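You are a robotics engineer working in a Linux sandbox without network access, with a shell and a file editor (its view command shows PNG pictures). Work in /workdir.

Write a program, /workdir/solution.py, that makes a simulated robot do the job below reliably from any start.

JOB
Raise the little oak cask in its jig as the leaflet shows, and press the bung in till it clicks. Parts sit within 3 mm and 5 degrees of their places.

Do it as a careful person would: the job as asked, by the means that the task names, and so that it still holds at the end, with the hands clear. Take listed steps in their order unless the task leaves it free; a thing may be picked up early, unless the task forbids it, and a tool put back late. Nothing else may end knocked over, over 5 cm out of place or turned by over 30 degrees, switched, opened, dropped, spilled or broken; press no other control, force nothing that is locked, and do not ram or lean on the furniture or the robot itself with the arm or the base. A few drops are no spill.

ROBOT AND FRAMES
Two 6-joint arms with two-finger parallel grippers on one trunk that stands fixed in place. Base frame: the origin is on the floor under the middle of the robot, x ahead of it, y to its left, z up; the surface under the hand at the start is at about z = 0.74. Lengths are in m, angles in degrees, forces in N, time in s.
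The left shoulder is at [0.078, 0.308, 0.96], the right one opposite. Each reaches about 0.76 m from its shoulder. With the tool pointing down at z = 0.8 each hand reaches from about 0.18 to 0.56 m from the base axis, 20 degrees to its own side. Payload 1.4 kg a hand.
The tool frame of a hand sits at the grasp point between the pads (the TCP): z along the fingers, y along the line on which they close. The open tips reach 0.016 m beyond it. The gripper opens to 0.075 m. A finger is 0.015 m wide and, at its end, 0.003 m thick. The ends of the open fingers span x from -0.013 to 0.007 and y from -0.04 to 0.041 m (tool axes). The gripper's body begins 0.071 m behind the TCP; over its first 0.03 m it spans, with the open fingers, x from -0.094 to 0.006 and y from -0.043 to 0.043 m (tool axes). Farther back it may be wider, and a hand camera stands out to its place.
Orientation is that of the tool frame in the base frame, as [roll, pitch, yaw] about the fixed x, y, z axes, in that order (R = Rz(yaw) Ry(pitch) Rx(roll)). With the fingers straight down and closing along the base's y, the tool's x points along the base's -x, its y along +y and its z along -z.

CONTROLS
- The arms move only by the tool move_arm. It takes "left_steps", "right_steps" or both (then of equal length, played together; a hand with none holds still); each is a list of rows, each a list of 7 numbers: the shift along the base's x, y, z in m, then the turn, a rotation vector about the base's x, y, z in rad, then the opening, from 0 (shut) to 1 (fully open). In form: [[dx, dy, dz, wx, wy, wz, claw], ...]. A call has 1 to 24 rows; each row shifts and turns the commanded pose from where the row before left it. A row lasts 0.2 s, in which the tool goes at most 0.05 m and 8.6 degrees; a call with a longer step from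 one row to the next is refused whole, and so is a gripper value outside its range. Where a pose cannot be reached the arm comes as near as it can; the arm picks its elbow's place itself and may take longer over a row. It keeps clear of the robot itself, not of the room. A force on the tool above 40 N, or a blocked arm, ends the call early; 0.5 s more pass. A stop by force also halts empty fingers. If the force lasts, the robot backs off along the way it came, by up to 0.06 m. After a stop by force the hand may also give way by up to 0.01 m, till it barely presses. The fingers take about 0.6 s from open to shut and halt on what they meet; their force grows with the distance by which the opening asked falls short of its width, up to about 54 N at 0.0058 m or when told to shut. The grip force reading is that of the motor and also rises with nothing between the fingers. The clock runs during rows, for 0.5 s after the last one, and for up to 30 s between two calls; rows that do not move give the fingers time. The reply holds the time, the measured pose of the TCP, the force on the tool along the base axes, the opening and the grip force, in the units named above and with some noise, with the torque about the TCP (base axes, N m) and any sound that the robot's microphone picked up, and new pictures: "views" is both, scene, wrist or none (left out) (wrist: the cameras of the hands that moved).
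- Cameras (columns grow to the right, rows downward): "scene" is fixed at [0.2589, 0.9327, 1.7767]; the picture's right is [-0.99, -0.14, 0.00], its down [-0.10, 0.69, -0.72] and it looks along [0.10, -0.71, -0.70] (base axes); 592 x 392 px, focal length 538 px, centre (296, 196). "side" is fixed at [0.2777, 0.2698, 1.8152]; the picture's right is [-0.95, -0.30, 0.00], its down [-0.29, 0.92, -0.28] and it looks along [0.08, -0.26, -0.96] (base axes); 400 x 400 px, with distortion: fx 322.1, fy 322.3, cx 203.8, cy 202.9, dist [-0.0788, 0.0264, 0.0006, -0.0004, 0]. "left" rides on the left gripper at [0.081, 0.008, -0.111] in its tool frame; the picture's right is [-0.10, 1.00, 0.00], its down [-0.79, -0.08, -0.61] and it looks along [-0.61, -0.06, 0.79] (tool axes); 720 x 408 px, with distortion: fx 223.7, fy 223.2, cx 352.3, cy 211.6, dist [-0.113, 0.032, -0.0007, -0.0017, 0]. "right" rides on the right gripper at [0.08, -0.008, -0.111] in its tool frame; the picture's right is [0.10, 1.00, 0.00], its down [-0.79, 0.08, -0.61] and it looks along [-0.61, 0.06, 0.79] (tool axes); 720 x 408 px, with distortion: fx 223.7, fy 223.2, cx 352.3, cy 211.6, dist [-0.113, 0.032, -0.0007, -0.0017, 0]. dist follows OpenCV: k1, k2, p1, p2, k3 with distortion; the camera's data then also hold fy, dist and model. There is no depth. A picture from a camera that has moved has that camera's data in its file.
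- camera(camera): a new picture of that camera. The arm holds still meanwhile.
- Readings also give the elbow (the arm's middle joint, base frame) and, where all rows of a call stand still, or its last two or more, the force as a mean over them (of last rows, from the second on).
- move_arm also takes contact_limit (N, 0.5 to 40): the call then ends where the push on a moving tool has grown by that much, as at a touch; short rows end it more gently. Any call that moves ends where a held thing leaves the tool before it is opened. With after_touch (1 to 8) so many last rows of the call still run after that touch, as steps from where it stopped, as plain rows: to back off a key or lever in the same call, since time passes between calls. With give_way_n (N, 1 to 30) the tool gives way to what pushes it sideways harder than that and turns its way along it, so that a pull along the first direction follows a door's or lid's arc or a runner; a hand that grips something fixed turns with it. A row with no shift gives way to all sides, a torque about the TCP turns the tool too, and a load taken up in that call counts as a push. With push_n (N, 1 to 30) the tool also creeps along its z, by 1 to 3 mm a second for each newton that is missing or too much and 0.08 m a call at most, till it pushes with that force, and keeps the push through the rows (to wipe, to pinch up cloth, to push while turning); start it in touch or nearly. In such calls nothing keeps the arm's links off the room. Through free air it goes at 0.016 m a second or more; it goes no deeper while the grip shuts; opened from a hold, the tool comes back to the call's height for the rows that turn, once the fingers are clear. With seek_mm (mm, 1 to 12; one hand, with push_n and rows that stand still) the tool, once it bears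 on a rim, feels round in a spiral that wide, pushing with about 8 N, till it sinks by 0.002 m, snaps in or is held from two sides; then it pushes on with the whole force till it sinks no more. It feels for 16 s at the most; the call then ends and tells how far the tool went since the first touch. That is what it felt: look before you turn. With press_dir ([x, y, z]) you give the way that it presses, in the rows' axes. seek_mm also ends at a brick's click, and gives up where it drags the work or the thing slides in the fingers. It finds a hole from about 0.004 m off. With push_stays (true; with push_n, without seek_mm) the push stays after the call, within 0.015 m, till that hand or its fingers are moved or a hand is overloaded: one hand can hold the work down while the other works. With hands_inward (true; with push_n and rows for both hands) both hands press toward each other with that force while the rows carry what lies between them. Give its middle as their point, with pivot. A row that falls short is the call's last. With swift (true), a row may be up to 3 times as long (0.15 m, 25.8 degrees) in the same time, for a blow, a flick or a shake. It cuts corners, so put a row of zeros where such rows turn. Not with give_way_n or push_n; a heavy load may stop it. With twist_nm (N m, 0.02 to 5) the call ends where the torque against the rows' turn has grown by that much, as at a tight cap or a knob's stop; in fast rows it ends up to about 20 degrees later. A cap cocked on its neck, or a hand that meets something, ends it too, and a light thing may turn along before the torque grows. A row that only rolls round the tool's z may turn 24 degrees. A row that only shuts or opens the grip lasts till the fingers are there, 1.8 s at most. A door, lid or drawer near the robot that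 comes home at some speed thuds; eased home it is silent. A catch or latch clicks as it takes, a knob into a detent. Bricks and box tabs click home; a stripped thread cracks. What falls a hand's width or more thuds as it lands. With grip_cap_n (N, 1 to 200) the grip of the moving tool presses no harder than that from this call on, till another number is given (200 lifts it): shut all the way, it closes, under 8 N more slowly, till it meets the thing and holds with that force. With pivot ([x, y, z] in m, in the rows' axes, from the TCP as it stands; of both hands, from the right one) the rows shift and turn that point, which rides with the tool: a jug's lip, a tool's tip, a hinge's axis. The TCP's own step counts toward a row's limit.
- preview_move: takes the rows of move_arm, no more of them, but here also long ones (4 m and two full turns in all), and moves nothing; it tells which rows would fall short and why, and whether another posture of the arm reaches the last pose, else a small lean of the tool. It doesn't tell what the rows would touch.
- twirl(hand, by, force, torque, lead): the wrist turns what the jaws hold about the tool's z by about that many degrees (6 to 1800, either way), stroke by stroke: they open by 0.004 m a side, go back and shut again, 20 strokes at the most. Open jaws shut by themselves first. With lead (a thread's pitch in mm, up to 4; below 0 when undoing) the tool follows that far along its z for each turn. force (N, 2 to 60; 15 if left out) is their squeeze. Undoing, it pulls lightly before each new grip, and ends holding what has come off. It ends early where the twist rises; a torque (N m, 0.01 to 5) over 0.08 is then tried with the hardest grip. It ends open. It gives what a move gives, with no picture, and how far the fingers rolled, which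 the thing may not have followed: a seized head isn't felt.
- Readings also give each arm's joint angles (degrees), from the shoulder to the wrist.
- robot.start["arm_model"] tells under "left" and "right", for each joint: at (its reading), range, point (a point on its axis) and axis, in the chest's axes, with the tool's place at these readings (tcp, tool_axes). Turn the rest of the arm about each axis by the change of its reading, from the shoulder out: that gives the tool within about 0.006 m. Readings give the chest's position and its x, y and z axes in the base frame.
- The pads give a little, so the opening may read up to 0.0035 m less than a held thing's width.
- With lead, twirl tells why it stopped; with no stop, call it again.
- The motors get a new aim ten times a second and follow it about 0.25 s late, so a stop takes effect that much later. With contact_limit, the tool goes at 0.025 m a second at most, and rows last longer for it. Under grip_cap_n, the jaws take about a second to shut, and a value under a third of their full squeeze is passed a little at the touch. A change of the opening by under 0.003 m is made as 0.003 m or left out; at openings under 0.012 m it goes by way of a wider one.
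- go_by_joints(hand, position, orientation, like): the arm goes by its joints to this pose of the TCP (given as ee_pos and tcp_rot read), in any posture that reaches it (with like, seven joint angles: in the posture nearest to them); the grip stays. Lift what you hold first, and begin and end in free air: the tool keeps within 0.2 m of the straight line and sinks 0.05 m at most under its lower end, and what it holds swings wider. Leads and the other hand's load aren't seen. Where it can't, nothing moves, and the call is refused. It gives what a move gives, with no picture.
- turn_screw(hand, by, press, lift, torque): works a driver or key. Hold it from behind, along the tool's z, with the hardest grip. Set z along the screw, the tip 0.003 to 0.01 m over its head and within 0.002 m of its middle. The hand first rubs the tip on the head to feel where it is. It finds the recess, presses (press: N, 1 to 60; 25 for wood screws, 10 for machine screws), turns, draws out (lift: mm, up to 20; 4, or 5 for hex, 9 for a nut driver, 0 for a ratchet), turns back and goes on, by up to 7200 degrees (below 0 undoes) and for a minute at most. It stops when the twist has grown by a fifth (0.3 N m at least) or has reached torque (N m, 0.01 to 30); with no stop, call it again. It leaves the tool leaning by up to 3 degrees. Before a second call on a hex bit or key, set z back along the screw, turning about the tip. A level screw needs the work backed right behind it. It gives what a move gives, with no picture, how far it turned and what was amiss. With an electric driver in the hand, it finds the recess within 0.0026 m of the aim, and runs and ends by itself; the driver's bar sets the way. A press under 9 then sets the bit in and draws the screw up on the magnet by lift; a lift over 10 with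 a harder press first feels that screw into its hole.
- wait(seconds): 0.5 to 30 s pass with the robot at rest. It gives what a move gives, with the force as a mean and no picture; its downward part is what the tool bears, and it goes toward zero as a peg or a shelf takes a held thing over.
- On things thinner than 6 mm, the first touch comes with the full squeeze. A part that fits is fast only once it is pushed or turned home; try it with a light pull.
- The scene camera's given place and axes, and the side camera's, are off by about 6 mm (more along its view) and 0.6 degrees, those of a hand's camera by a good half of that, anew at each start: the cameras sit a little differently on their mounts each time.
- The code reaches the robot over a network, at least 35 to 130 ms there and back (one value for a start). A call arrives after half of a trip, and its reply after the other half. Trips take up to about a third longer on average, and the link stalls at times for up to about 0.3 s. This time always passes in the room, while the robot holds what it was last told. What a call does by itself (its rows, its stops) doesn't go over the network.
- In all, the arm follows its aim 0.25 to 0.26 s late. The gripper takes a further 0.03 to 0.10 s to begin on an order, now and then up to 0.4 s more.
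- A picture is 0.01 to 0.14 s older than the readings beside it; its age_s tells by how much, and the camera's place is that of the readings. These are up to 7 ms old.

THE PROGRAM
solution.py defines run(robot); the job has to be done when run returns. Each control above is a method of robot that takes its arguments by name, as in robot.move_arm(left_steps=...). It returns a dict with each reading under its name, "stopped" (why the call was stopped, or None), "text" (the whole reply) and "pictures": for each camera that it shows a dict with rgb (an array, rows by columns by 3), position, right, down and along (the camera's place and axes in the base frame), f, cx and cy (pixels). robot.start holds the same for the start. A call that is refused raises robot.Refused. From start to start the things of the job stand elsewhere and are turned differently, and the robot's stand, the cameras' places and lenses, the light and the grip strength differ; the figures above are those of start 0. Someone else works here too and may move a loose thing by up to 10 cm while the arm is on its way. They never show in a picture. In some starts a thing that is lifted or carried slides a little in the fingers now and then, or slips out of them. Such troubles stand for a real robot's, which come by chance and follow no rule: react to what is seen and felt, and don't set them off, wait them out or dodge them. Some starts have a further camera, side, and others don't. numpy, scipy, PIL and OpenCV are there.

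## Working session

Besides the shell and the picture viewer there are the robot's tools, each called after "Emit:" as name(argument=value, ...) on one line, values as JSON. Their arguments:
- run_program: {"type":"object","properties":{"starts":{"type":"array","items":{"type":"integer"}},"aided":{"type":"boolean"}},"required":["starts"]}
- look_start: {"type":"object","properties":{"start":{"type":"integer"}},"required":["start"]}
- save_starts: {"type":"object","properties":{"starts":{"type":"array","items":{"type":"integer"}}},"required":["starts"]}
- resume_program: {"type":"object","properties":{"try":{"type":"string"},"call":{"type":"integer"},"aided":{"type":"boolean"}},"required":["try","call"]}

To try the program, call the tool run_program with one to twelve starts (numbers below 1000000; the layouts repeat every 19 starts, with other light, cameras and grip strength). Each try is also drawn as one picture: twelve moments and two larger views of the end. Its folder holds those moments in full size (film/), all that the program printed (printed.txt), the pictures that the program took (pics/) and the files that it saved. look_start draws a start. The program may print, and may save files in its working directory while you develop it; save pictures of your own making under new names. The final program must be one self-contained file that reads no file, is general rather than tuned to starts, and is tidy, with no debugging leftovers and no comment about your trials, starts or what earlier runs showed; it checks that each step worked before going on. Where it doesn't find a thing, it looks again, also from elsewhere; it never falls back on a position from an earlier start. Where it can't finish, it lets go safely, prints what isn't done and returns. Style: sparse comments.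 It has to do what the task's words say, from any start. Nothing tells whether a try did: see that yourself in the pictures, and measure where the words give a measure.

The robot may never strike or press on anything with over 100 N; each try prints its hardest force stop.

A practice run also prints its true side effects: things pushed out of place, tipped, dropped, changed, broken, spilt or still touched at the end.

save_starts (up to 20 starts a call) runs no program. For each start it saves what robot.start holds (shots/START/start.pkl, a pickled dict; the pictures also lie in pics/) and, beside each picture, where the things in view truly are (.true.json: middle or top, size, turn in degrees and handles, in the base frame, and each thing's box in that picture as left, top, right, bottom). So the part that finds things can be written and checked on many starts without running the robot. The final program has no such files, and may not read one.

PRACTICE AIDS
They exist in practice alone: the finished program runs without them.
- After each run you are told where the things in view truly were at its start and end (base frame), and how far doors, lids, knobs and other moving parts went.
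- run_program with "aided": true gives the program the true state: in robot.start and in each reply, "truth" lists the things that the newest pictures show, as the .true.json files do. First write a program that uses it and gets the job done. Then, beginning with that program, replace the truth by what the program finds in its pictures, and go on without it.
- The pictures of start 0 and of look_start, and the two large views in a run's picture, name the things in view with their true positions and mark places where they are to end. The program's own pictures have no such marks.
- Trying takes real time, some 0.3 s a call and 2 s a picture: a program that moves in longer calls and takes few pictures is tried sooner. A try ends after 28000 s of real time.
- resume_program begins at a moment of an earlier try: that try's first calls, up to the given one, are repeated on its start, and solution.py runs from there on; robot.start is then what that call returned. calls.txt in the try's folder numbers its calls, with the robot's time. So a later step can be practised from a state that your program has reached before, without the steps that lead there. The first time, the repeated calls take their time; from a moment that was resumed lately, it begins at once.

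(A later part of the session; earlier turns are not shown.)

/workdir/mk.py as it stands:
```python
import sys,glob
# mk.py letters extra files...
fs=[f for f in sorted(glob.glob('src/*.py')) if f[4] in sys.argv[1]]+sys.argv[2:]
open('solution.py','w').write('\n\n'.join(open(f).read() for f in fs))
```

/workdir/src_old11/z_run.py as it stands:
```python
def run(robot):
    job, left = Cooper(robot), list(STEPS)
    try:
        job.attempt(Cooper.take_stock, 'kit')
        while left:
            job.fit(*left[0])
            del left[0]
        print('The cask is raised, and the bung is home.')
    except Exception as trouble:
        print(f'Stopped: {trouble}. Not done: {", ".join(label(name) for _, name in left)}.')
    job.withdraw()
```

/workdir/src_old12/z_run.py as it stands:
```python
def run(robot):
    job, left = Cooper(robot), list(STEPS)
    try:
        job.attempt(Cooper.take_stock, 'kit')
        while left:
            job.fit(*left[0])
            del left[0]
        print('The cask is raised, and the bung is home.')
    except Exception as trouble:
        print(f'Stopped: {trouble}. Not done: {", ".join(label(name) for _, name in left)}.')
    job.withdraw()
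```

```bash
cd /workdir; ls; wc -l src/*; cat go.sh; cat final.py
```

```text
aim.py
aims.py
ba.py
ba0.py
ba1.pkl
ba1.py
ba2.pkl
ba2.py
bah.pkl
bah.py
base.py
bias.py
c1.txt
c2.txt
cal2.py
cal_1.pkl
cal_12.pkl
cal_14.pkl
cal_2.pkl
cal_3.pkl
cal_9.pkl
calib.py
calib0.py
colour.pkl
d2.py
d3.py
d4.py
d5.py
d6.py
d7.pkl
d7.py
d8.py
dev.py
dyn.pkl
dyn.py
exp
fake.py
final.py
fit.py
fit1.py
fit2.py
fit3.py
geo.py
go.sh
lib.py
mk.py
mon.sh
mon.txt
mont.py
pics
plot.py
poses.pkl
press.py
rect.py
ring.py
runs
see.py
shots
shots.py
showv.py
slips.py
solution.py
src
src_old1
src_old10
src_old11
src_old12
src_old2
src_old3
src_old4
src_old5
src_old6
src_old7
src_old8
src_old9
start0
t1.py
t10.py
t11.py
t12.py
t13.py
t14.py
t15.py
t16.pkl
t16.py
t17.py
t18.py
t19.py
t2.py
t20.py
t21.py
t22.pkl
t22.py
t23.py
t24.py
t25.py
t26.py
t27.py
t28.py
t29.py
t3.py
t30.py
t31.py
t32.py
t33.py
t34.py
t35.py
t36.py
t37.py
t38.py
t39.py
t4.py
t40.py
t41.py
t42.py
t43.py
t44.py
t45.py
t46.py
t47.py
t48.py
t5.py
t6.py
t7.py
t8.py
t9.py
tapstat.py
tr.py
v
v3.pkl
vis.py
world.py
z2.py
zoom.py
zv.py
   72 src/a_math.py
   67 src/b_chain.py
  141 src/c_arm.py
  235 src/d_mesh.py
   80 src/e_kit.py
  195 src/f_track.py
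  117 src/g_hand.py
   52 src/h_room.py
  151 src/i_bench.py
  138 src/j_move.py
  179 src/k_grip.py
  578 src/l_job.py
   10 src/z_run.py
 2015 total
#!/bin/bash
# go.sh [UNTIL] [run step]
python3 mk.py abcdefghijklmnopq exp/devrun.py
[ -n "$1" ] && sed -i "s/UNTIL=99/UNTIL=$1/" solution.py
[ -n "$2" ] && sed -i "s/RESUME=None/RESUME=('$2',$3)/" solution.py && grep "STEP $3\b" runs/$2/notes.txt
python3 -c "import ast;ast.parse(open('solution.py').read())"
# builds the final solution.py: no notes
import ast,glob,sys
src='\n\n'.join(open(f).read() for f in sorted(glob.glob('src/*.py')))
lines=src.split('\n');drop=set()
def dev(n):
    return isinstance(n,ast.Expr) and isinstance(n.value,ast.Call) and ast.unparse(n.value.func) in('note','self.leans') or isinstance(n,ast.FunctionDef) and n.name=='leans'
for node in ast.walk(ast.parse(src)):
    for field in('body','orelse'):
        b=getattr(node,field,None)
        if isinstance(b,list):
            for n in b:
                if dev(n): drop|=set(range(n.lineno-1,n.end_lineno+isinstance(n,ast.FunctionDef)))
            if b and all(map(dev,b)) and not dev(node):
                assert field=='orelse',b[0].lineno
                drop.add(b[0].lineno-2)
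out='\n'.join(l for i,l in enumerate(lines) if i not in drop)
ast.parse(out);assert 'note(' not in out
open(sys.argv[1] if sys.argv[1:] else 'solution.py','w').write(out)
print(len(out.split('\n')),'lines; longest',max(map(len,out.split('\n'))))
```

```bash
cd /workdir; cat src/l_job.py src/z_run.py
```

```text
AROUND = spins(*range(0, 360, 10))
TIPPED = [np.eye(4)] + [spin @ pose((0.006, 0, 0), turn('y', 16)) @ inv(spin) for spin in AROUND[::6]]
ORDER = [20, 60, 340, 300, 260, 100, 220, 140, 180]
# Height of each part's seat above the jig's floor, in mm.
SEATS = {'foot hoop': 0, 'bottom': -4, 'waist hoop': 36, 'chest hoop': 90, 'top hoop': 124, 'head': 132}
# Radius and height of the rim on which a part may be pressed, and how far above its seat it may hang.
RIMS = {'foot hoop': (53, 16, 12), 'bottom': (0, 34, 6), 'waist hoop': (58, 14, 10), 'chest hoop': (58, 14, 50),
        'top hoop': (53.5, 16, 16), 'head': (16, 29, 8), 'bung': (0, 28, 6)}
STAIRS = {'foot hoop': [(48, [2, 2, 5], 1), (17, [1, 1, 3], 2)], 'bottom': [(14, [1.5, 1.5, 3], 1)],
          'waist hoop': [(15, [1, 1, 3], 2)]}
FLAT_PLAY, STAVE_PLAY = spread([0.9, 0.9, 0.1], [0.1, 0.1, 1.5]), spread([1, 1, 0.1], [1, 1, 2])
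BUNG_PLAY, BUNG_PADS, BUNG_LEAN = spread(1, [6, 6, 1]), np.array([0, 0, 0.022]), 2


def pinch(radius, height, depth, leeway=2, reserve=0):
    options = box((90, -90), range(10, 51, 5))
    return Hold([grasp((radius * MM, 0, height * MM), side, lean, depth * MM) for side, lean in options],
                0.1 * ((options[:, 1] - 25) / 20) ** 2, 20, 1.2, 54, leeway, reserve)


def across(top, depth, opening, width, force, leans, sides=(90, -90), best=25, spare=20):
    options = box(sides, leans)
    return Hold([grasp(np.array(top) * MM, side, lean, depth * MM) for side, lean in options],
                0.1 * ((options[:, 1] - best) / spare) ** 2, opening, width, force)


def lying(alongs, height, depth, opening, width):
    options = box(alongs, range(-30, 41, 10))
    return Hold([grasp(np.array([0, along, height]) * MM, 90, lean, depth * MM) for along, lean in options],
                0.1 * (options[:, 1] / 30) ** 2, opening, width, 25, 1)


STAVE = across((-0.6, 0, 140), 13, 28, 8.7, 35, range(20, 55, 3))
PARTS = {
    'foot hoop': ('small hoop', pinch(53, 16, 11)),
    'bottom': ('bottom', across((0, 0, 34), 11, 75, 63, 30, range(10, 51, 5), (0, 180))),
    'waist hoop': ('large hoop', pinch(58, 14, 9.5)),
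    'chest hoop': ('large hoop', pinch(58, 14, 6, 1, 3)),
    'top hoop': ('small hoop', pinch(53, 16, 6, 1, 3)),
    'head': ('head', across((0, 0, 29), 11, 60, 39.3, 30, range(15, 46, 5))),
    'bung': ('bung', across((0, 0, 28), 12, 44, 26.4, 15, range(28, 35, 2), [90], 28, 1.5)),
}
EASY_HOLDS = {'bung': across((0, 0, 28), 10, 36, 26.4, 15, range(5, 51, 5)),
              'bung on its side': lying([0], 19, 12, 40, 26.4),
              'stave on its back': lying((-35, 30, 40), 12, 10.5, 52, 38),
              'stave on its face': lying((-35, -10, 10, 30, 40), 16, 12, 52, 38.5)}


def label(name):
    return f'stave at {name} degrees' if name in ORDER else name


def about(point_mm, R):
    return pose(np.array(point_mm) * MM, R) @ pose(-np.array(point_mm) * MM)


def alike(kind):
    """The motions after which a thing of that kind looks the same."""
    if kind in FALLEN:
        whole, lie = FALLEN[kind]
        return spins(0) + [lie @ about((0, 0, 70), turn('x', 180)) @ inv(lie)] * (whole == 'stave')
    return {'bottom': spins(0, 180), 'stave': spins(0)}.get(kind, AROUND)


def ways_out(thing):
    """Ways to lift a thing. A stave jams if its top is pulled aside before it has risen; the pads may be askew."""
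    if thing.kind != 'stave':
        return level_ways(alike(thing.kind), 0, 18, 45)
    back, tilts = -np.sign(thing.T[0, 0]), {(-1.5, -1, 0): 0, (-1.2, 1, 6): 0.2}
    options = list(product(tilts, (0, 3, 6, 9)))
    return Ways([[pose((0, 0, h * MM), turn('y', back * tilt)) @ about((0, 0, pivot), turn('y', back * askew))
                  for h, pivot, tilt in zip((0, 22, 55), (134, 180, 134), row)] for row, askew in options],
                [tilts[row] + (askew / 7) ** 2 for row, askew in options])


def in_ring(out, along, up, roll=0, tilt=0):
    """A stave's pose against its slot, in mm and degrees."""
    swing = pose((-RING, 0, 0), turn('z', np.degrees(along * MM / RING)))
    return swing @ pose((RING + out * MM, 0, up * MM), turn('xy', (-roll, tilt)))


def neighbours(azimuth):
    """Whether the slots on either side are filled before this one."""
    return [(azimuth + step) % 360 in ORDER[:ORDER.index(azimuth)] for step in (-40, 40)]


def slot_ways(azimuth):
    """Ways into a slot of the ring, keeping away from the neighbours that stand by then."""
    right, left = neighbours(azimuth)
    if right and left:
        low = [in_ring(out, 0, up, 0, tilt) for out, up, tilt in ((0, 5, 0.3), (1, 24, 1.3), (3, 58, 4))]
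        return Ways([low + [in_ring(13, 0, 84, 0, tilt)] for tilt in (6, 10)], [0, 0.03])
    away = right - left
    sides = sorted({0, away}) if away else [-1, 0, 1]
    rolls = sorted({(s * a + 0.4 * away, s * b) for s in sides for a, b in ((0, 0), (0, 7), (2, 10), (4, 14), (6, 16))})
    poses, drawback = [], []
    for (roll, high_roll), (tilt, high_tilt) in product(rolls, [(0, 0), (0, 6), (-1.5, -4)] + [(-3, -9)] * (not away)):
        roll -= away * 0.36 * tilt
        poses.append([in_ring(0, 0, 5, roll, tilt), in_ring(-1, 3 * away, 24, roll + 0.15 * (high_roll - roll), tilt),
                      in_ring(-2, 9 * away, 62, high_roll, high_tilt)])
        drawback.append((roll / 6) ** 2 + (tilt / 4) ** 2 + (abs(high_roll) + abs(high_tilt)) / 150)
    return Ways(poses, drawback)


class Cooper(Handler):
    def __init__(self, robot):
        super().__init__(robot)
        self.fitted = {}

    @property
    def ring(self):
        return {azimuth: self.fitted[azimuth] for azimuth in ORDER if azimuth in self.fitted}

    @property
    def jig(self):
        return self.all('jig')[0]

    def spare(self, kind):
        return [thing for thing in self.all(kind) if not thing.carrier]

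    def seat(self, name):
        """Where a part belongs; a stave's name is its bearing in the ring."""
        if name in ORDER:
            return self.jig.T @ pose(polar(RING, name), turn('z', name))
        if name == 'bung':
            return self.fitted['head'].T @ pose((0, 0, 0.015))
        return self.jig.T @ pose((0, 0, SEATS[name] * MM))

    def fetch(self, things, hold, seat, ways_in, bias=lambda thing: 0):
        """Chooses a thing, a hand and a grip that suit both the taking and the placing, and takes the thing up."""
        plans = []
        for hand in self.left, self.right:
            if hand.held:
                self.park(hand.mate)
                return hand
        for hand in self.left, self.right:
            placing = self.effort(hand, seat, ways_in, hold.grips, hold.opening, self.obstacles())[0] + hold.drawback
            grips = hold.grips[np.isfinite(placing)]
            for thing in things if len(grips) else []:
                ways = ways_out(thing)
                taking, best = self.effort(hand, footing(thing), ways, grips, hold.opening, self.obstacles(thing))
                cost = taking + placing[np.isfinite(placing)] + bias(thing)
                plans.append((cost.min(), hand, thing, ways.poses[best[cost.argmin()]], grips[cost.argmin()]))
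        cost, hand, thing, way, grip = min(plans, key=lambda plan: plan[0], default=[np.inf] * 5)
        if cost == np.inf:
            raise Awkward('no way to take a part to its place')
        note('plan', cost, hand.name, thing.kind, thing.T[:2, 3] * 1000, 'lean', np.degrees(np.arccos(-grip[2, 2])), offset(np.eye(4), way[0])[3:])
        self.park(hand.mate)
        self.take(hand, thing, way, grip, hold)
        return hand

    def bring(self, hand, seat, ways):
        """Carries the held thing to the mouth of the best way into its seat, and returns that way."""
        thing, hold, way = hand.held, hand.hold, None
        for _ in range(3):
            cost, best = self.effort(hand, seat(), ways, inv(thing.local)[None], hold.opening, self.obstacles())
            if way is not None and cost > 0.7 * self.effort(
                    hand, seat(), Ways([way]), inv(thing.local)[None], hold.opening, self.obstacles())[0] - 0.3:
                break
            way = ways.poses[best[0]]
            note('way', cost, *[offset(np.eye(4), T)[3:] for T in way], hand.solve(seat() @ way @ inv(thing.local))[:, 2])
            self.travel(hand, seat() @ way[-1] @ inv(thing.local))
            self.check(hand)
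        return way

    def set_down(self, hand, ways, drop=2):
        """Sets the held thing down by the best of some ways, which are given in the room's frame."""
        thing = hand.held
        if self.effort(hand, np.eye(4), ways, inv(thing.local)[None], hand.hold.opening, self.obstacles())[0] == np.inf:
            raise Awkward('no way to set a part down')
        way = self.bring(hand, lambda: np.eye(4), ways)
        self.lower(hand, lambda T: T, [(T, tolerance, 2) for T, tolerance in zip(way[::-1], (2, 1.2, 1.5))])
        self.release(hand, spread(2, 2))
        hand.rise(0.045)
        thing.put(raised(way[0], -drop * MM), spread([2, 2, 1], [1, 1, 3]))

    def shift(self, thing, hold):
        """Moves a thing to a free place on the table, where it is easier to take."""
        spots = box([0.38, 0.41], np.arange(-0.42, 0.33, 0.04), [TABLE_Z])
        room = clearance([Solid(thing.mesh.dots)], pose(spots), self.obstacles(thing), 0.03, 0)
        spots = spots[room > room.max() - 0.005]
        spots = spots[np.argsort(norm(spots - thing.T[:3, 3], axis=1))[:6]]
        ways = level_ways([a @ b @ c for a, b, c in product(pose(spots), spins(0, 180), alike(thing.kind))], 2, 20, 45)
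        hand = self.fetch([thing], hold, np.eye(4), ways)
        self.set_down(hand, ways)
        self.watch(hand, thing)
        raise Setback('a part had to be moved to where it is easier to take')

    def free_slots(self):
        slots = [t.T @ spin @ slot for t in self.things for slot in SLOTS.get(t.kind, []) for spin in spins(0, 180)]
        return [slot for slot in slots if all(norm((t.T - slot)[:2, 3]) > 0.045 for t in self.all('stave'))]

    def stand_up(self, thing):
        """Stands a fallen stave in a rack, or a fallen bung in its hole."""
        (kind, lie), hold = FALLEN[thing.kind], EASY_HOLDS[thing.kind]
        if kind == 'stave':
            drop, stairs, seats = 18, [(1, 0, 18), (1.7, 0, 31), (2.5, 0, 55)], self.free_slots()
        else:
            drop, stairs = 3, [(0, 0, 9), (0, 0, 18), (0, 0, 32)]
            seats = self.seat('bung') @ AROUND
        ways = Ways([seat @ pose(np.array(stairs) * MM) @ inv(lie) for seat in seats])
        try:
            hand = self.fetch([thing], hold, np.eye(4), ways)
            self.set_down(hand, ways, drop)
        except Awkward:
            self.shift(thing, hold)
        thing.kind, thing.mesh = kind, MESH[kind]
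        thing.put(thing.T @ lie, spread([1.5, 2, 1], [2, 2, 3]))
        self.view(hand, apply(thing.T, thing.mesh.dots.mean(0)), 0.22, 50)
        self.watch(hand, thing)
        note('stood up', thing.seen, thing.T[:3, 3] * 1000)

    def carry(self, name, lowest, highest, lean=np.eye(4)):
        """Takes a round part and holds it above its seat. Returns the hand and the turn that the part is to have."""
        kind, hold = PARTS[name]
        ways = level_ways(alike(kind) @ lean, lowest, (lowest + highest) / 2, highest)
        if not (self.spare(kind) or self.left.held or self.right.held):
            self.survey([kind])
        things = [t for t in self.spare(kind) if norm((t.T - self.jig.T)[:2, 3]) < 0.04] or self.spare(kind)
        try:
            hand = self.fetch(things, hold, self.seat(name), ways,
                              lambda thing: name in ('foot hoop', 'waist hoop') and thing.T[1, 3] < 0)
        except Awkward:
            self.shift(things[0], EASY_HOLDS.get(kind, hold))
        return hand, pose(R=self.bring(hand, lambda: self.seat(name), ways)[0, :3, :3])

    def let_go(self, hand, name, seat, play, rise, things=()):
        """Lets the held part fall into its seat and looks at it there."""
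        thing = self.fitted[name] = hand.held
        self.release(hand, play)
        thing.seat(seat, play, self.jig)
        hand.rise(rise)
        self.watch(hand, thing, *things)
        note('let go', thing.kind, thing.seen, thing.shown, offset(seat, thing.T))

    def lay(self, name):
        """Lays a hoop or the bottom in the jig."""
        stairs = STAIRS[name] + [(3, [0.6, 0.6, 2.5], 2)]
        hand, yaw = self.carry(name, 2, stairs[0][0] + 20)
        self.lower(hand, lambda up: self.seat(name) @ raised(yaw, up * MM), stairs)
        self.let_go(hand, name, self.seat(name) @ yaw, FLAT_PLAY, 0.035 + stairs[0][0] * MM / 2)

    def sits(self, name):
        thing, seat = self.fitted[name], self.seat(name)
        miss = offset(seat, thing.T)
        return thing.seen > 0.45 and norm(miss[:2]) < 3 and abs(miss[2]) < 1.6 and slant(seat, thing.T) < 2

    def skew(self):
        """By how many degrees the bottom's rib is turned against the jig."""
        return wrap(2 * bearing(inv(self.jig.T) @ self.fitted['bottom'].T)) / 2

    def prospects(self, azimuth):
        """For each spare stave, how hard the later slots are to fill with the others."""
        staves, later = self.spare('stave'), ORDER[ORDER.index(azimuth) + 1:]
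        cost, points = np.full((len(later), len(staves)), 3.0), crust([self.jig])
        for hand in self.left, self.right:
            taking = [self.effort(hand, footing(t), ways_out(t), STAVE.grips, 0.02, points)[0] for t in staves]
            for row, slot in zip(cost, later):
                placing = self.effort(hand, self.seat(slot), slot_ways(slot), STAVE.grips, 0.02, points)[0]
                row[:] = np.minimum(row, (placing + taking).min(1))
        others = (np.delete(cost, k, 1) for k in range(len(staves)))
        return {t: rest[linear_sum_assignment(rest)].sum() for t, rest in zip(staves, others)}

    def stand(self, azimuth):
        """Takes a stave from a rack and stands it in the groove between the foot hoop and the bottom."""
        def seat():
            return self.seat(azimuth)

        def groove():
            hoop, bottom = (offset(seat(), t.T)[0] + RING / MM for t in floor)
            along = 0.5 - wrap(azimuth) / 220
            if len(beside) == 2:
                shifts = [offset(self.seat(a), self.ring[a].T @ pose((0, 0, 0.05)))[1] for a in beside]
                along = np.clip(np.mean(shifts), -2, 2)
            return seat() @ in_ring(min((hoop + bottom) / 2 + 0.2, hoop + 0.5), along, 0)

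        floor = [self.fitted[name] for name in ('foot hoop', 'bottom')]
        beside = [a for a in self.ring if abs(wrap(a - azimuth)) == 40]
        near = floor + [self.fitted[name] for name in ['waist hoop'] + beside]
        ways, away = slot_ways(azimuth), -np.diff(np.array(neighbours(azimuth), int))[0]
        for neighbour in beside:
            self.plumb(neighbour)
        prospects = {} if self.left.held or self.right.held else self.prospects(azimuth)
        hand = self.fetch(self.spare('stave'), STAVE, seat(), ways, prospects.get)
< truncated lines 285-299 >
...), STAVE_PLAY, 0.022, near)

    def slumps(self, azimuth):
        return self.ring[azimuth].seen > 0.5 and offset(self.seat(azimuth), self.ring[azimuth].T)[4] < -4

    def plumb(self, azimuth, least_seen=0):
        """Makes sure that a stave stands. One that leans in is drawn back, one that hangs high is pressed down."""
        stave = self.ring[azimuth]
        if stave.seen >= least_seen and not self.slumps(azimuth) and abs(offset(self.seat(azimuth), stave.T)[2]) < 2.5:
            return
        for _ in range(4):
            self.examine(stave, azimuth)
            miss = offset(self.seat(azimuth), stave.T)
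            if stave.seen < 0.4:
                break
            if self.slumps(azimuth):
                hand = self.touch(lambda: apply(stave.T, (-0.018, 0, 0.126)), range(-90, 91, 15), [stave])
                free = clearance(finger_solids(0), hand.T, apply(stave.T, stave.mesh.dots))[0]
                hand.through(pose(polar(free - 0.13 * np.radians(miss[4]) + 0.002, azimuth)) @ hand.T, step=0.004)
            elif miss[2] > 2.5:
                hand = self.touch(lambda: apply(stave.T, (0, 0, STAVE_HEIGHT)), range(-90, 91, 15), [stave])
                hand.through(raised(hand.T, -0.012 - miss[2] * MM))
            else:
                stave.seat(stave.T, STAVE_PLAY, self.jig)
                return
            hand.rise(0.04)
        raise Failed('a stave does not stand in its place')

    def girth(self, height, radius):
        """Points on the outside of the staves at that height, in the jig's frame."""
        arc = np.array([polar(radius, a) + (0, 0, height) for a in (-13, 13)]) * MM - (RING, 0, 0)
        return np.vstack([apply(inv(self.jig.T) @ self.ring[a].T, arc) for a in sorted(self.ring)]) * (1, 1, 0)

    def crown(self, height=140, radius=51):
        """The smallest circle round the staves at that height: a level pose on their tops, and its radius."""
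        middles = box(np.arange(-4, 4.1, 0.1), np.arange(-4, 4.1, 0.1), [0]) * MM
        radii = cdist(middles, self.girth(height, radius)) / MM
        best = np.exp((radii - radius) / 0.7).sum(1).argmin()
        return self.jig.T @ pose(middles[best] + (0, 0, STAVE_HEIGHT)), radii[best].max()

    def leans(self, tag):
        note('leans', tag, norm(self.girth(140, 51), axis=1).reshape(-1, 2).mean(1) / MM - 51, offset(self.jig.T, self.crown()[0])[:2],
             self.crown()[1], self.crown(124, 53.4)[1], np.array([self.ring[a].seen for a in sorted(self.ring)]))

    def hoop(self, name):
        """Slips a hoop over the staves' tops, its far side first, and lets it fall onto its ledge."""
        def goal(stair):
            out, up, tilt = stair
            return self.crown()[0] @ yaw @ pose((out * MM, 0, up * MM)) @ about((55, 0, 0), turn('y', -tilt))

        staves = list(self.ring.values())
        hand, yaw = self.carry(name, 137 - SEATS[name], 165 - SEATS[name])
        for _ in range(2):
            self.watch(hand, *staves)
        self.leans('before')
        if name == 'chest hoop':
            self.lower(hand, goal, [((0, 5, 0), [1, 1, 2.5], 2), ((0, -5, 0), [1, 1, 1.5], 2)], staves)
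            self.leans('around')
            for _ in range(5):
                if self.crown(124, 53.4)[1] < 55.8:
                    break
                points = self.girth(140, 51).reshape(-1, 2, 3).mean(1)
                worst = points[norm(points, axis=1).argmax()]
                aside = self.jig.T @ pose(-worst / norm(worst) * 0.0055 + (0, 0, STAVE_HEIGHT - 0.005)) @ yaw
                self.lower(hand, lambda _: aside, [(0, [1, 1, 1.5], 1)], staves)
                self.leans('pushed')
            self.lower(hand, goal, [((0.8, -6, 0), [0.8, 0.8, 1.5], 2)], staves)
        else:
            self.lower(hand, goal, [((-1.5, 9, 3), [0.8, 0.7, 2], 2), ((-1.5, 2.5, 3), [0.8, 0.6, 1.3], 2),
                                    ((1.5, 2, 3), [0.8, 0.6, 1.3], 2), ((0.8, -4, 1.5), [0.8, 0.8, 1.5], 2),
                                    ((0.3, -7, 0.5), [1, 1, 1.5], 1)], staves)
        self.leans('last')
        self.let_go(hand, name, self.seat(name) @ yaw, FLAT_PLAY, 0.03, staves)

    def examine(self, thing, name):
        """Looks at a part from farther off, and finds out how it lies if it is not in its seat."""
        seat = self.seat(name)
        hand = min(self.left, self.right, key=lambda h: norm((h.T - seat)[:3, 3]) + bool(h.held))
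        if norm((hand.mate.T - seat)[:2, 3]) < 0.2:
            self.park(hand.mate)
        at = seat[:3, 3] + (0, 0, 0.09 if name in ORDER else 0.02)
        self.view(hand, at, 0.17, 45)
        picture = self.watch(hand, thing, *([self.fitted['head']] if name == 'bung' else self.ring.values()))
        for tipped in TIPPED if name in RIMS else []:
            if thing.seen < 0.65:
                room = RIMS[name][2] / 2
                hanging = self.seat(name) @ raised(tipped, room * MM) @ pose(R=turn('z', bearing(thing.local)))
                self.regain(hand, picture, thing, spread([2, 2, 0.7 * room], [5, 5, 0]), hanging)
        note('examined', name, thing.seen, thing.shown, offset(self.seat(name), thing.T)[:3], slant(seat, thing.T))

    def unseat(self, name):
        """Has a part taken up again and put in anew."""
        thing = self.fitted.pop(name)
        thing.put(thing.T, spread(0.5, 1), follows=thing.motion())
        raise Setback('it does not sit as it should')

    def bed(self, name):
        """Makes sure that a part sits. One that hangs a little is pressed at its highest point, stroking outwards."""
        def spot():
            return thing.T[:3, 3] + thing.T[:3, 2] * height * MM + out * radius * MM

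        thing, (radius, height, _) = self.fitted[name], RIMS[name]
        if thing.seen > 0.75 and self.sits(name):
            return
        for presses in range(4):
            self.examine(thing, name)
            if self.sits(name):
                thing.seat(thing.T, FLAT_PLAY, self.jig)
                return
            if thing.seen > 0.5 and (presses == 3 or name == 'bung' or slant(self.seat(name), thing.T) > 12):
                self.unseat(name)
            out = np.array([0, 0, 1]) - thing.T[:3, 2] * thing.T[2, 2]
            out /= norm(out)
            side = np.degrees(np.arctan2(out[1], out[0]))
            hand = self.touch(spot, side + np.array([-120, -90, -60, 60, 90, 120]), [thing])
            hand.through(raised(hand.T, -0.01), pose(polar(0.004 * ('hoop' in name), side)) @ raised(hand.T, -0.018))
            hand.rise(0.045)
        raise Failed(f'the {name} does not sit in its place')

    def close(self, name):
        """Lays the head in the cask's mouth."""
        hand, yaw = self.carry(name, 2, 32)
        self.lower(hand, lambda up: self.crown()[0] @ raised(yaw, (up - 8) * MM),
                   [(13, [1, 1, 2.5], 2), (4, [1, 1, 2], 1)], [*self.ring.values(), self.fitted['top hoop']])
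        self.let_go(hand, name, self.crown()[0] @ raised(yaw, -0.008), FLAT_PLAY, 0.03)

    def caught(self, thing):
        """Whether it is the bung and hangs in its hole; from there it would take the head along if it were lifted."""
        return thing.kind == 'bung' and norm((thing.T - self.seat('bung'))[:3, 3]) < 0.01

    def press(self, hand, posture, forces):
        """Presses the held bung down harder and harder till it clicks or the wrist gives way, and eases off again."""
        bung = hand.held
        with suppress(Halted):
            for force in forces:
                if not hand.clicked() and hand.motor[3] > posture[3] - 2.5:
                    hand.bear(posture, apply(bung.T, BUNG_PADS), force)
                    note('press', force, hand.reply[hand.name + '_ft_force'], hand.T[:3, 3] * 1000, hand.motor, hand.heard)
        with suppress(Halted):
            hand.bear(posture, apply(bung.T, BUNG_PADS), 0)

    def plug(self):
        """Feels the bung into its hole till it catches. Returns the hand, and the posture to press from."""
        def above(up):
            return self.seat('bung') @ lean @ pose(np.array([aside, ahead, up]) * MM)

        hand, lean = self.carry('bung', 6, 32, pose(R=turn('x', BUNG_LEAN + 2)))
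        head, hand.heard = self.fitted['head'], ''
        for aside, ahead in (0, 1.7), (0, 3.4), (0, 0), (1.8, 1.7), (-1.8, 1.7), (0, 5), (0, -1.7):
            self.lower(hand, above, [(22, [2, 2, 3], 1), (16, [1, 1, 2], 2)], [head])
            posture = hand.motor
            self.press(hand, posture, (2, 4, 6, 8))
            self.watch(hand, head)
            self.make_sure(hand)
            note('bung', offset(self.seat('bung') @ lean, hand.held.T), hand.held.seen, head.seen)
            if self.caught(hand.held):
                return hand, posture
            hand.through(above(22) @ inv(hand.held.local))
        raise Setback('the bung does not go in')

    def regrip(self, bung):
        """Takes the bung as it leans in its hole. If it leans ahead, swings it back about its foot."""
        def seat(tilt=0):
            return self.seat('bung') @ ways.poses[best[k], 0] @ pose(R=turn('x', tilt))

        def lean():
            return -np.degrees(np.arcsin(seat()[:3, 1] @ bung.T[:3, 2]))

        def top():
            return seat() @ pose((0, apply(inv(seat()) @ bung.T, BUNG_PADS)[1], 0)) @ hold.grips[k]

        hold, head = PARTS['bung'][1], self.fitted['head']
        ways = level_ways(AROUND @ pose(R=turn('x', BUNG_LEAN)), 6, 26)
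        plans = [(hand, *self.effort(hand, self.seat('bung'), ways, hold.grips, hold.opening, self.obstacles(bung)))
                 for hand in (self.left, self.right)]
        hand, cost, best = min(plans, key=lambda plan: plan[1].min())
        k = (cost + hold.drawback).argmin()
        self.park(hand.mate)
        hand.opening, hand.heard = hold.opening, ''
        self.travel(hand, raised(top(), 0.02))
        self.watch(hand, bung, head)
        hand.through(top())
        self.settle(hand, top, within(seat(), [1, 1.5, 1.5], 2), [bung, head])
        note('regrip', hand.name, cost[k], offset(seat(), bung.T), bung.seen, offset(top(), hand.T), lean())
        self.shut(hand, bung, hold, hold.force)
        bung.put(seat(lean()), spread(1, 1), hand)
        self.check(hand)
        note('erect', offset(seat(), bung.T), bung.seen, head.seen, hand.width)
        if lean() < -1:
            self.convey(hand, seat(2))
            self.watch(hand, head)
            note('erect', offset(seat(), bung.T), bung.seen, head.seen, hand.width)
        return hand, hand.motor

    def stop(self, name):
        """Presses the bung home. It leans back a little meanwhile, which the wrist bears best."""
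        caught = [thing for thing in self.spare(name) if self.caught(thing)]
        hand, posture = self.regrip(caught[0]) if caught else self.plug()
        hand.fingers(0, grip_cap_n=35)
        self.press(hand, posture, range(6, 27, 2))
        if not hand.clicked():
            raise Setback('the bung has not clicked')
        seat = self.seat(name) @ pose(R=turn('z', bearing(inv(self.seat(name)) @ hand.held.T)))
        self.let_go(hand, name, seat, FLAT_PLAY, 0.03, [self.fitted['head']])

    def landed(self, thing, name):
        """Whether a part that has left the fingers above its seat has fallen into it."""
        seat = self.seat(name)
        if thing.kind in FALLEN or norm((thing.T - seat)[:2, 3]) > 0.025:
            return False
        if name not in ORDER:
            seat = seat @ pose((0, 0, 0.006 * (name == 'bung')), turn('z', bearing(inv(seat) @ thing.T)))
        thing.seat(seat, STAVE_PLAY if name in ORDER else BUNG_PLAY if name == 'bung' else FLAT_PLAY, self.jig)
        self.examine(thing, name)
        if thing.seen > 0.5:
            self.fitted[name] = thing
        return thing.seen > 0.5

    def recover(self, name):
        """After a setback, lifts what a hand still holds, finds again what it has lost, and stands that up."""
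        for hand in self.left, self.right:
            thing = hand.held
            if thing and self.holds(hand) and not self.caught(thing):
                hand.rise(0.03)
            elif thing:
                hand.fumbles += hand.hold.reserve > 0
                self.release(hand, spread(5, 5))
                note('dropped', thing.kind, thing.T[:3, 3] * 1000, thing.home[:3, 3] * 1000)
                hand.rise(0.04)
                near = thing.T[:3, 3] - (0.05 * (thing.kind == 'stave'), 0, 0)
                if not self.landed(thing, name):
                    thing.put(thing.home, spread([3, 3, 0.2], [2, 3, 4]))
                    self.seek(hand, thing, near)
        if self.lost and self.missing([self.lost]):
            self.survey([self.lost])
        for thing in self.things:
            if thing.kind in FALLEN:
                self.stand_up(thing)

    def attempt(self, step, name):
        """Does a step and makes sure of its outcome, trying again after setbacks."""
        for tries in range(14):
            try:
                if tries:
                    self.recover(name)
                if name not in self.fitted:
                    step(self, name)
                if name in ORDER:
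                    self.plumb(name, 0.6)
                elif name in RIMS:
                    self.bed(name)
                if name == 'bottom' and abs(self.skew()) > 2 + tries / 2:
                    self.unseat(name)
                return
            except (Halted, Setback) as trouble:
                note('setback', str(trouble))
                print(f'Setback with the {label(name)}: {trouble}.')
        raise Failed('too many setbacks')

    def withdraw(self):
        """Puts back whatever is still held, and takes the hands clear."""
        for hand in self.left, self.right:
            with suppress(Failed, Halted, Setback):
                if hand.held and self.grips(hand) and not self.caught(hand.held):
                    self.set_down(hand, level_ways(hand.held.home @ alike(hand.held.kind), 2, 25, 55))
            if hand.held:
                self.release(hand, spread(5, 5))
            with suppress(Halted):
                if hand.T[2, 3] < 0.96:
                    hand.rise(0.03)
            with suppress(Halted):
                self.park(hand)

    def take_stock(self, _):
        self.survey([kind for kind in KIT if kind != 'bung'], thorough=True)


STEPS = [(Cooper.take_stock, 'survey'), *[(Cooper.lay, name) for name in STAIRS],
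         *[(Cooper.stand, azimuth) for azimuth in ORDER],
         (Cooper.hoop, 'chest hoop'), (Cooper.hoop, 'top hoop'), (Cooper.close, 'head'), (Cooper.stop, 'bung')]
def run(robot):
    job, left = Cooper(robot), list(STEPS)
    try:
        while left:
            job.attempt(*left[0])
            del left[0]
        print('The cask is raised, and the bung is home.')
    except Exception as trouble:
        print(f'Stopped: {trouble}. Not done: {", ".join(label(name) for _, name in left)}.')
    job.withdraw()
```

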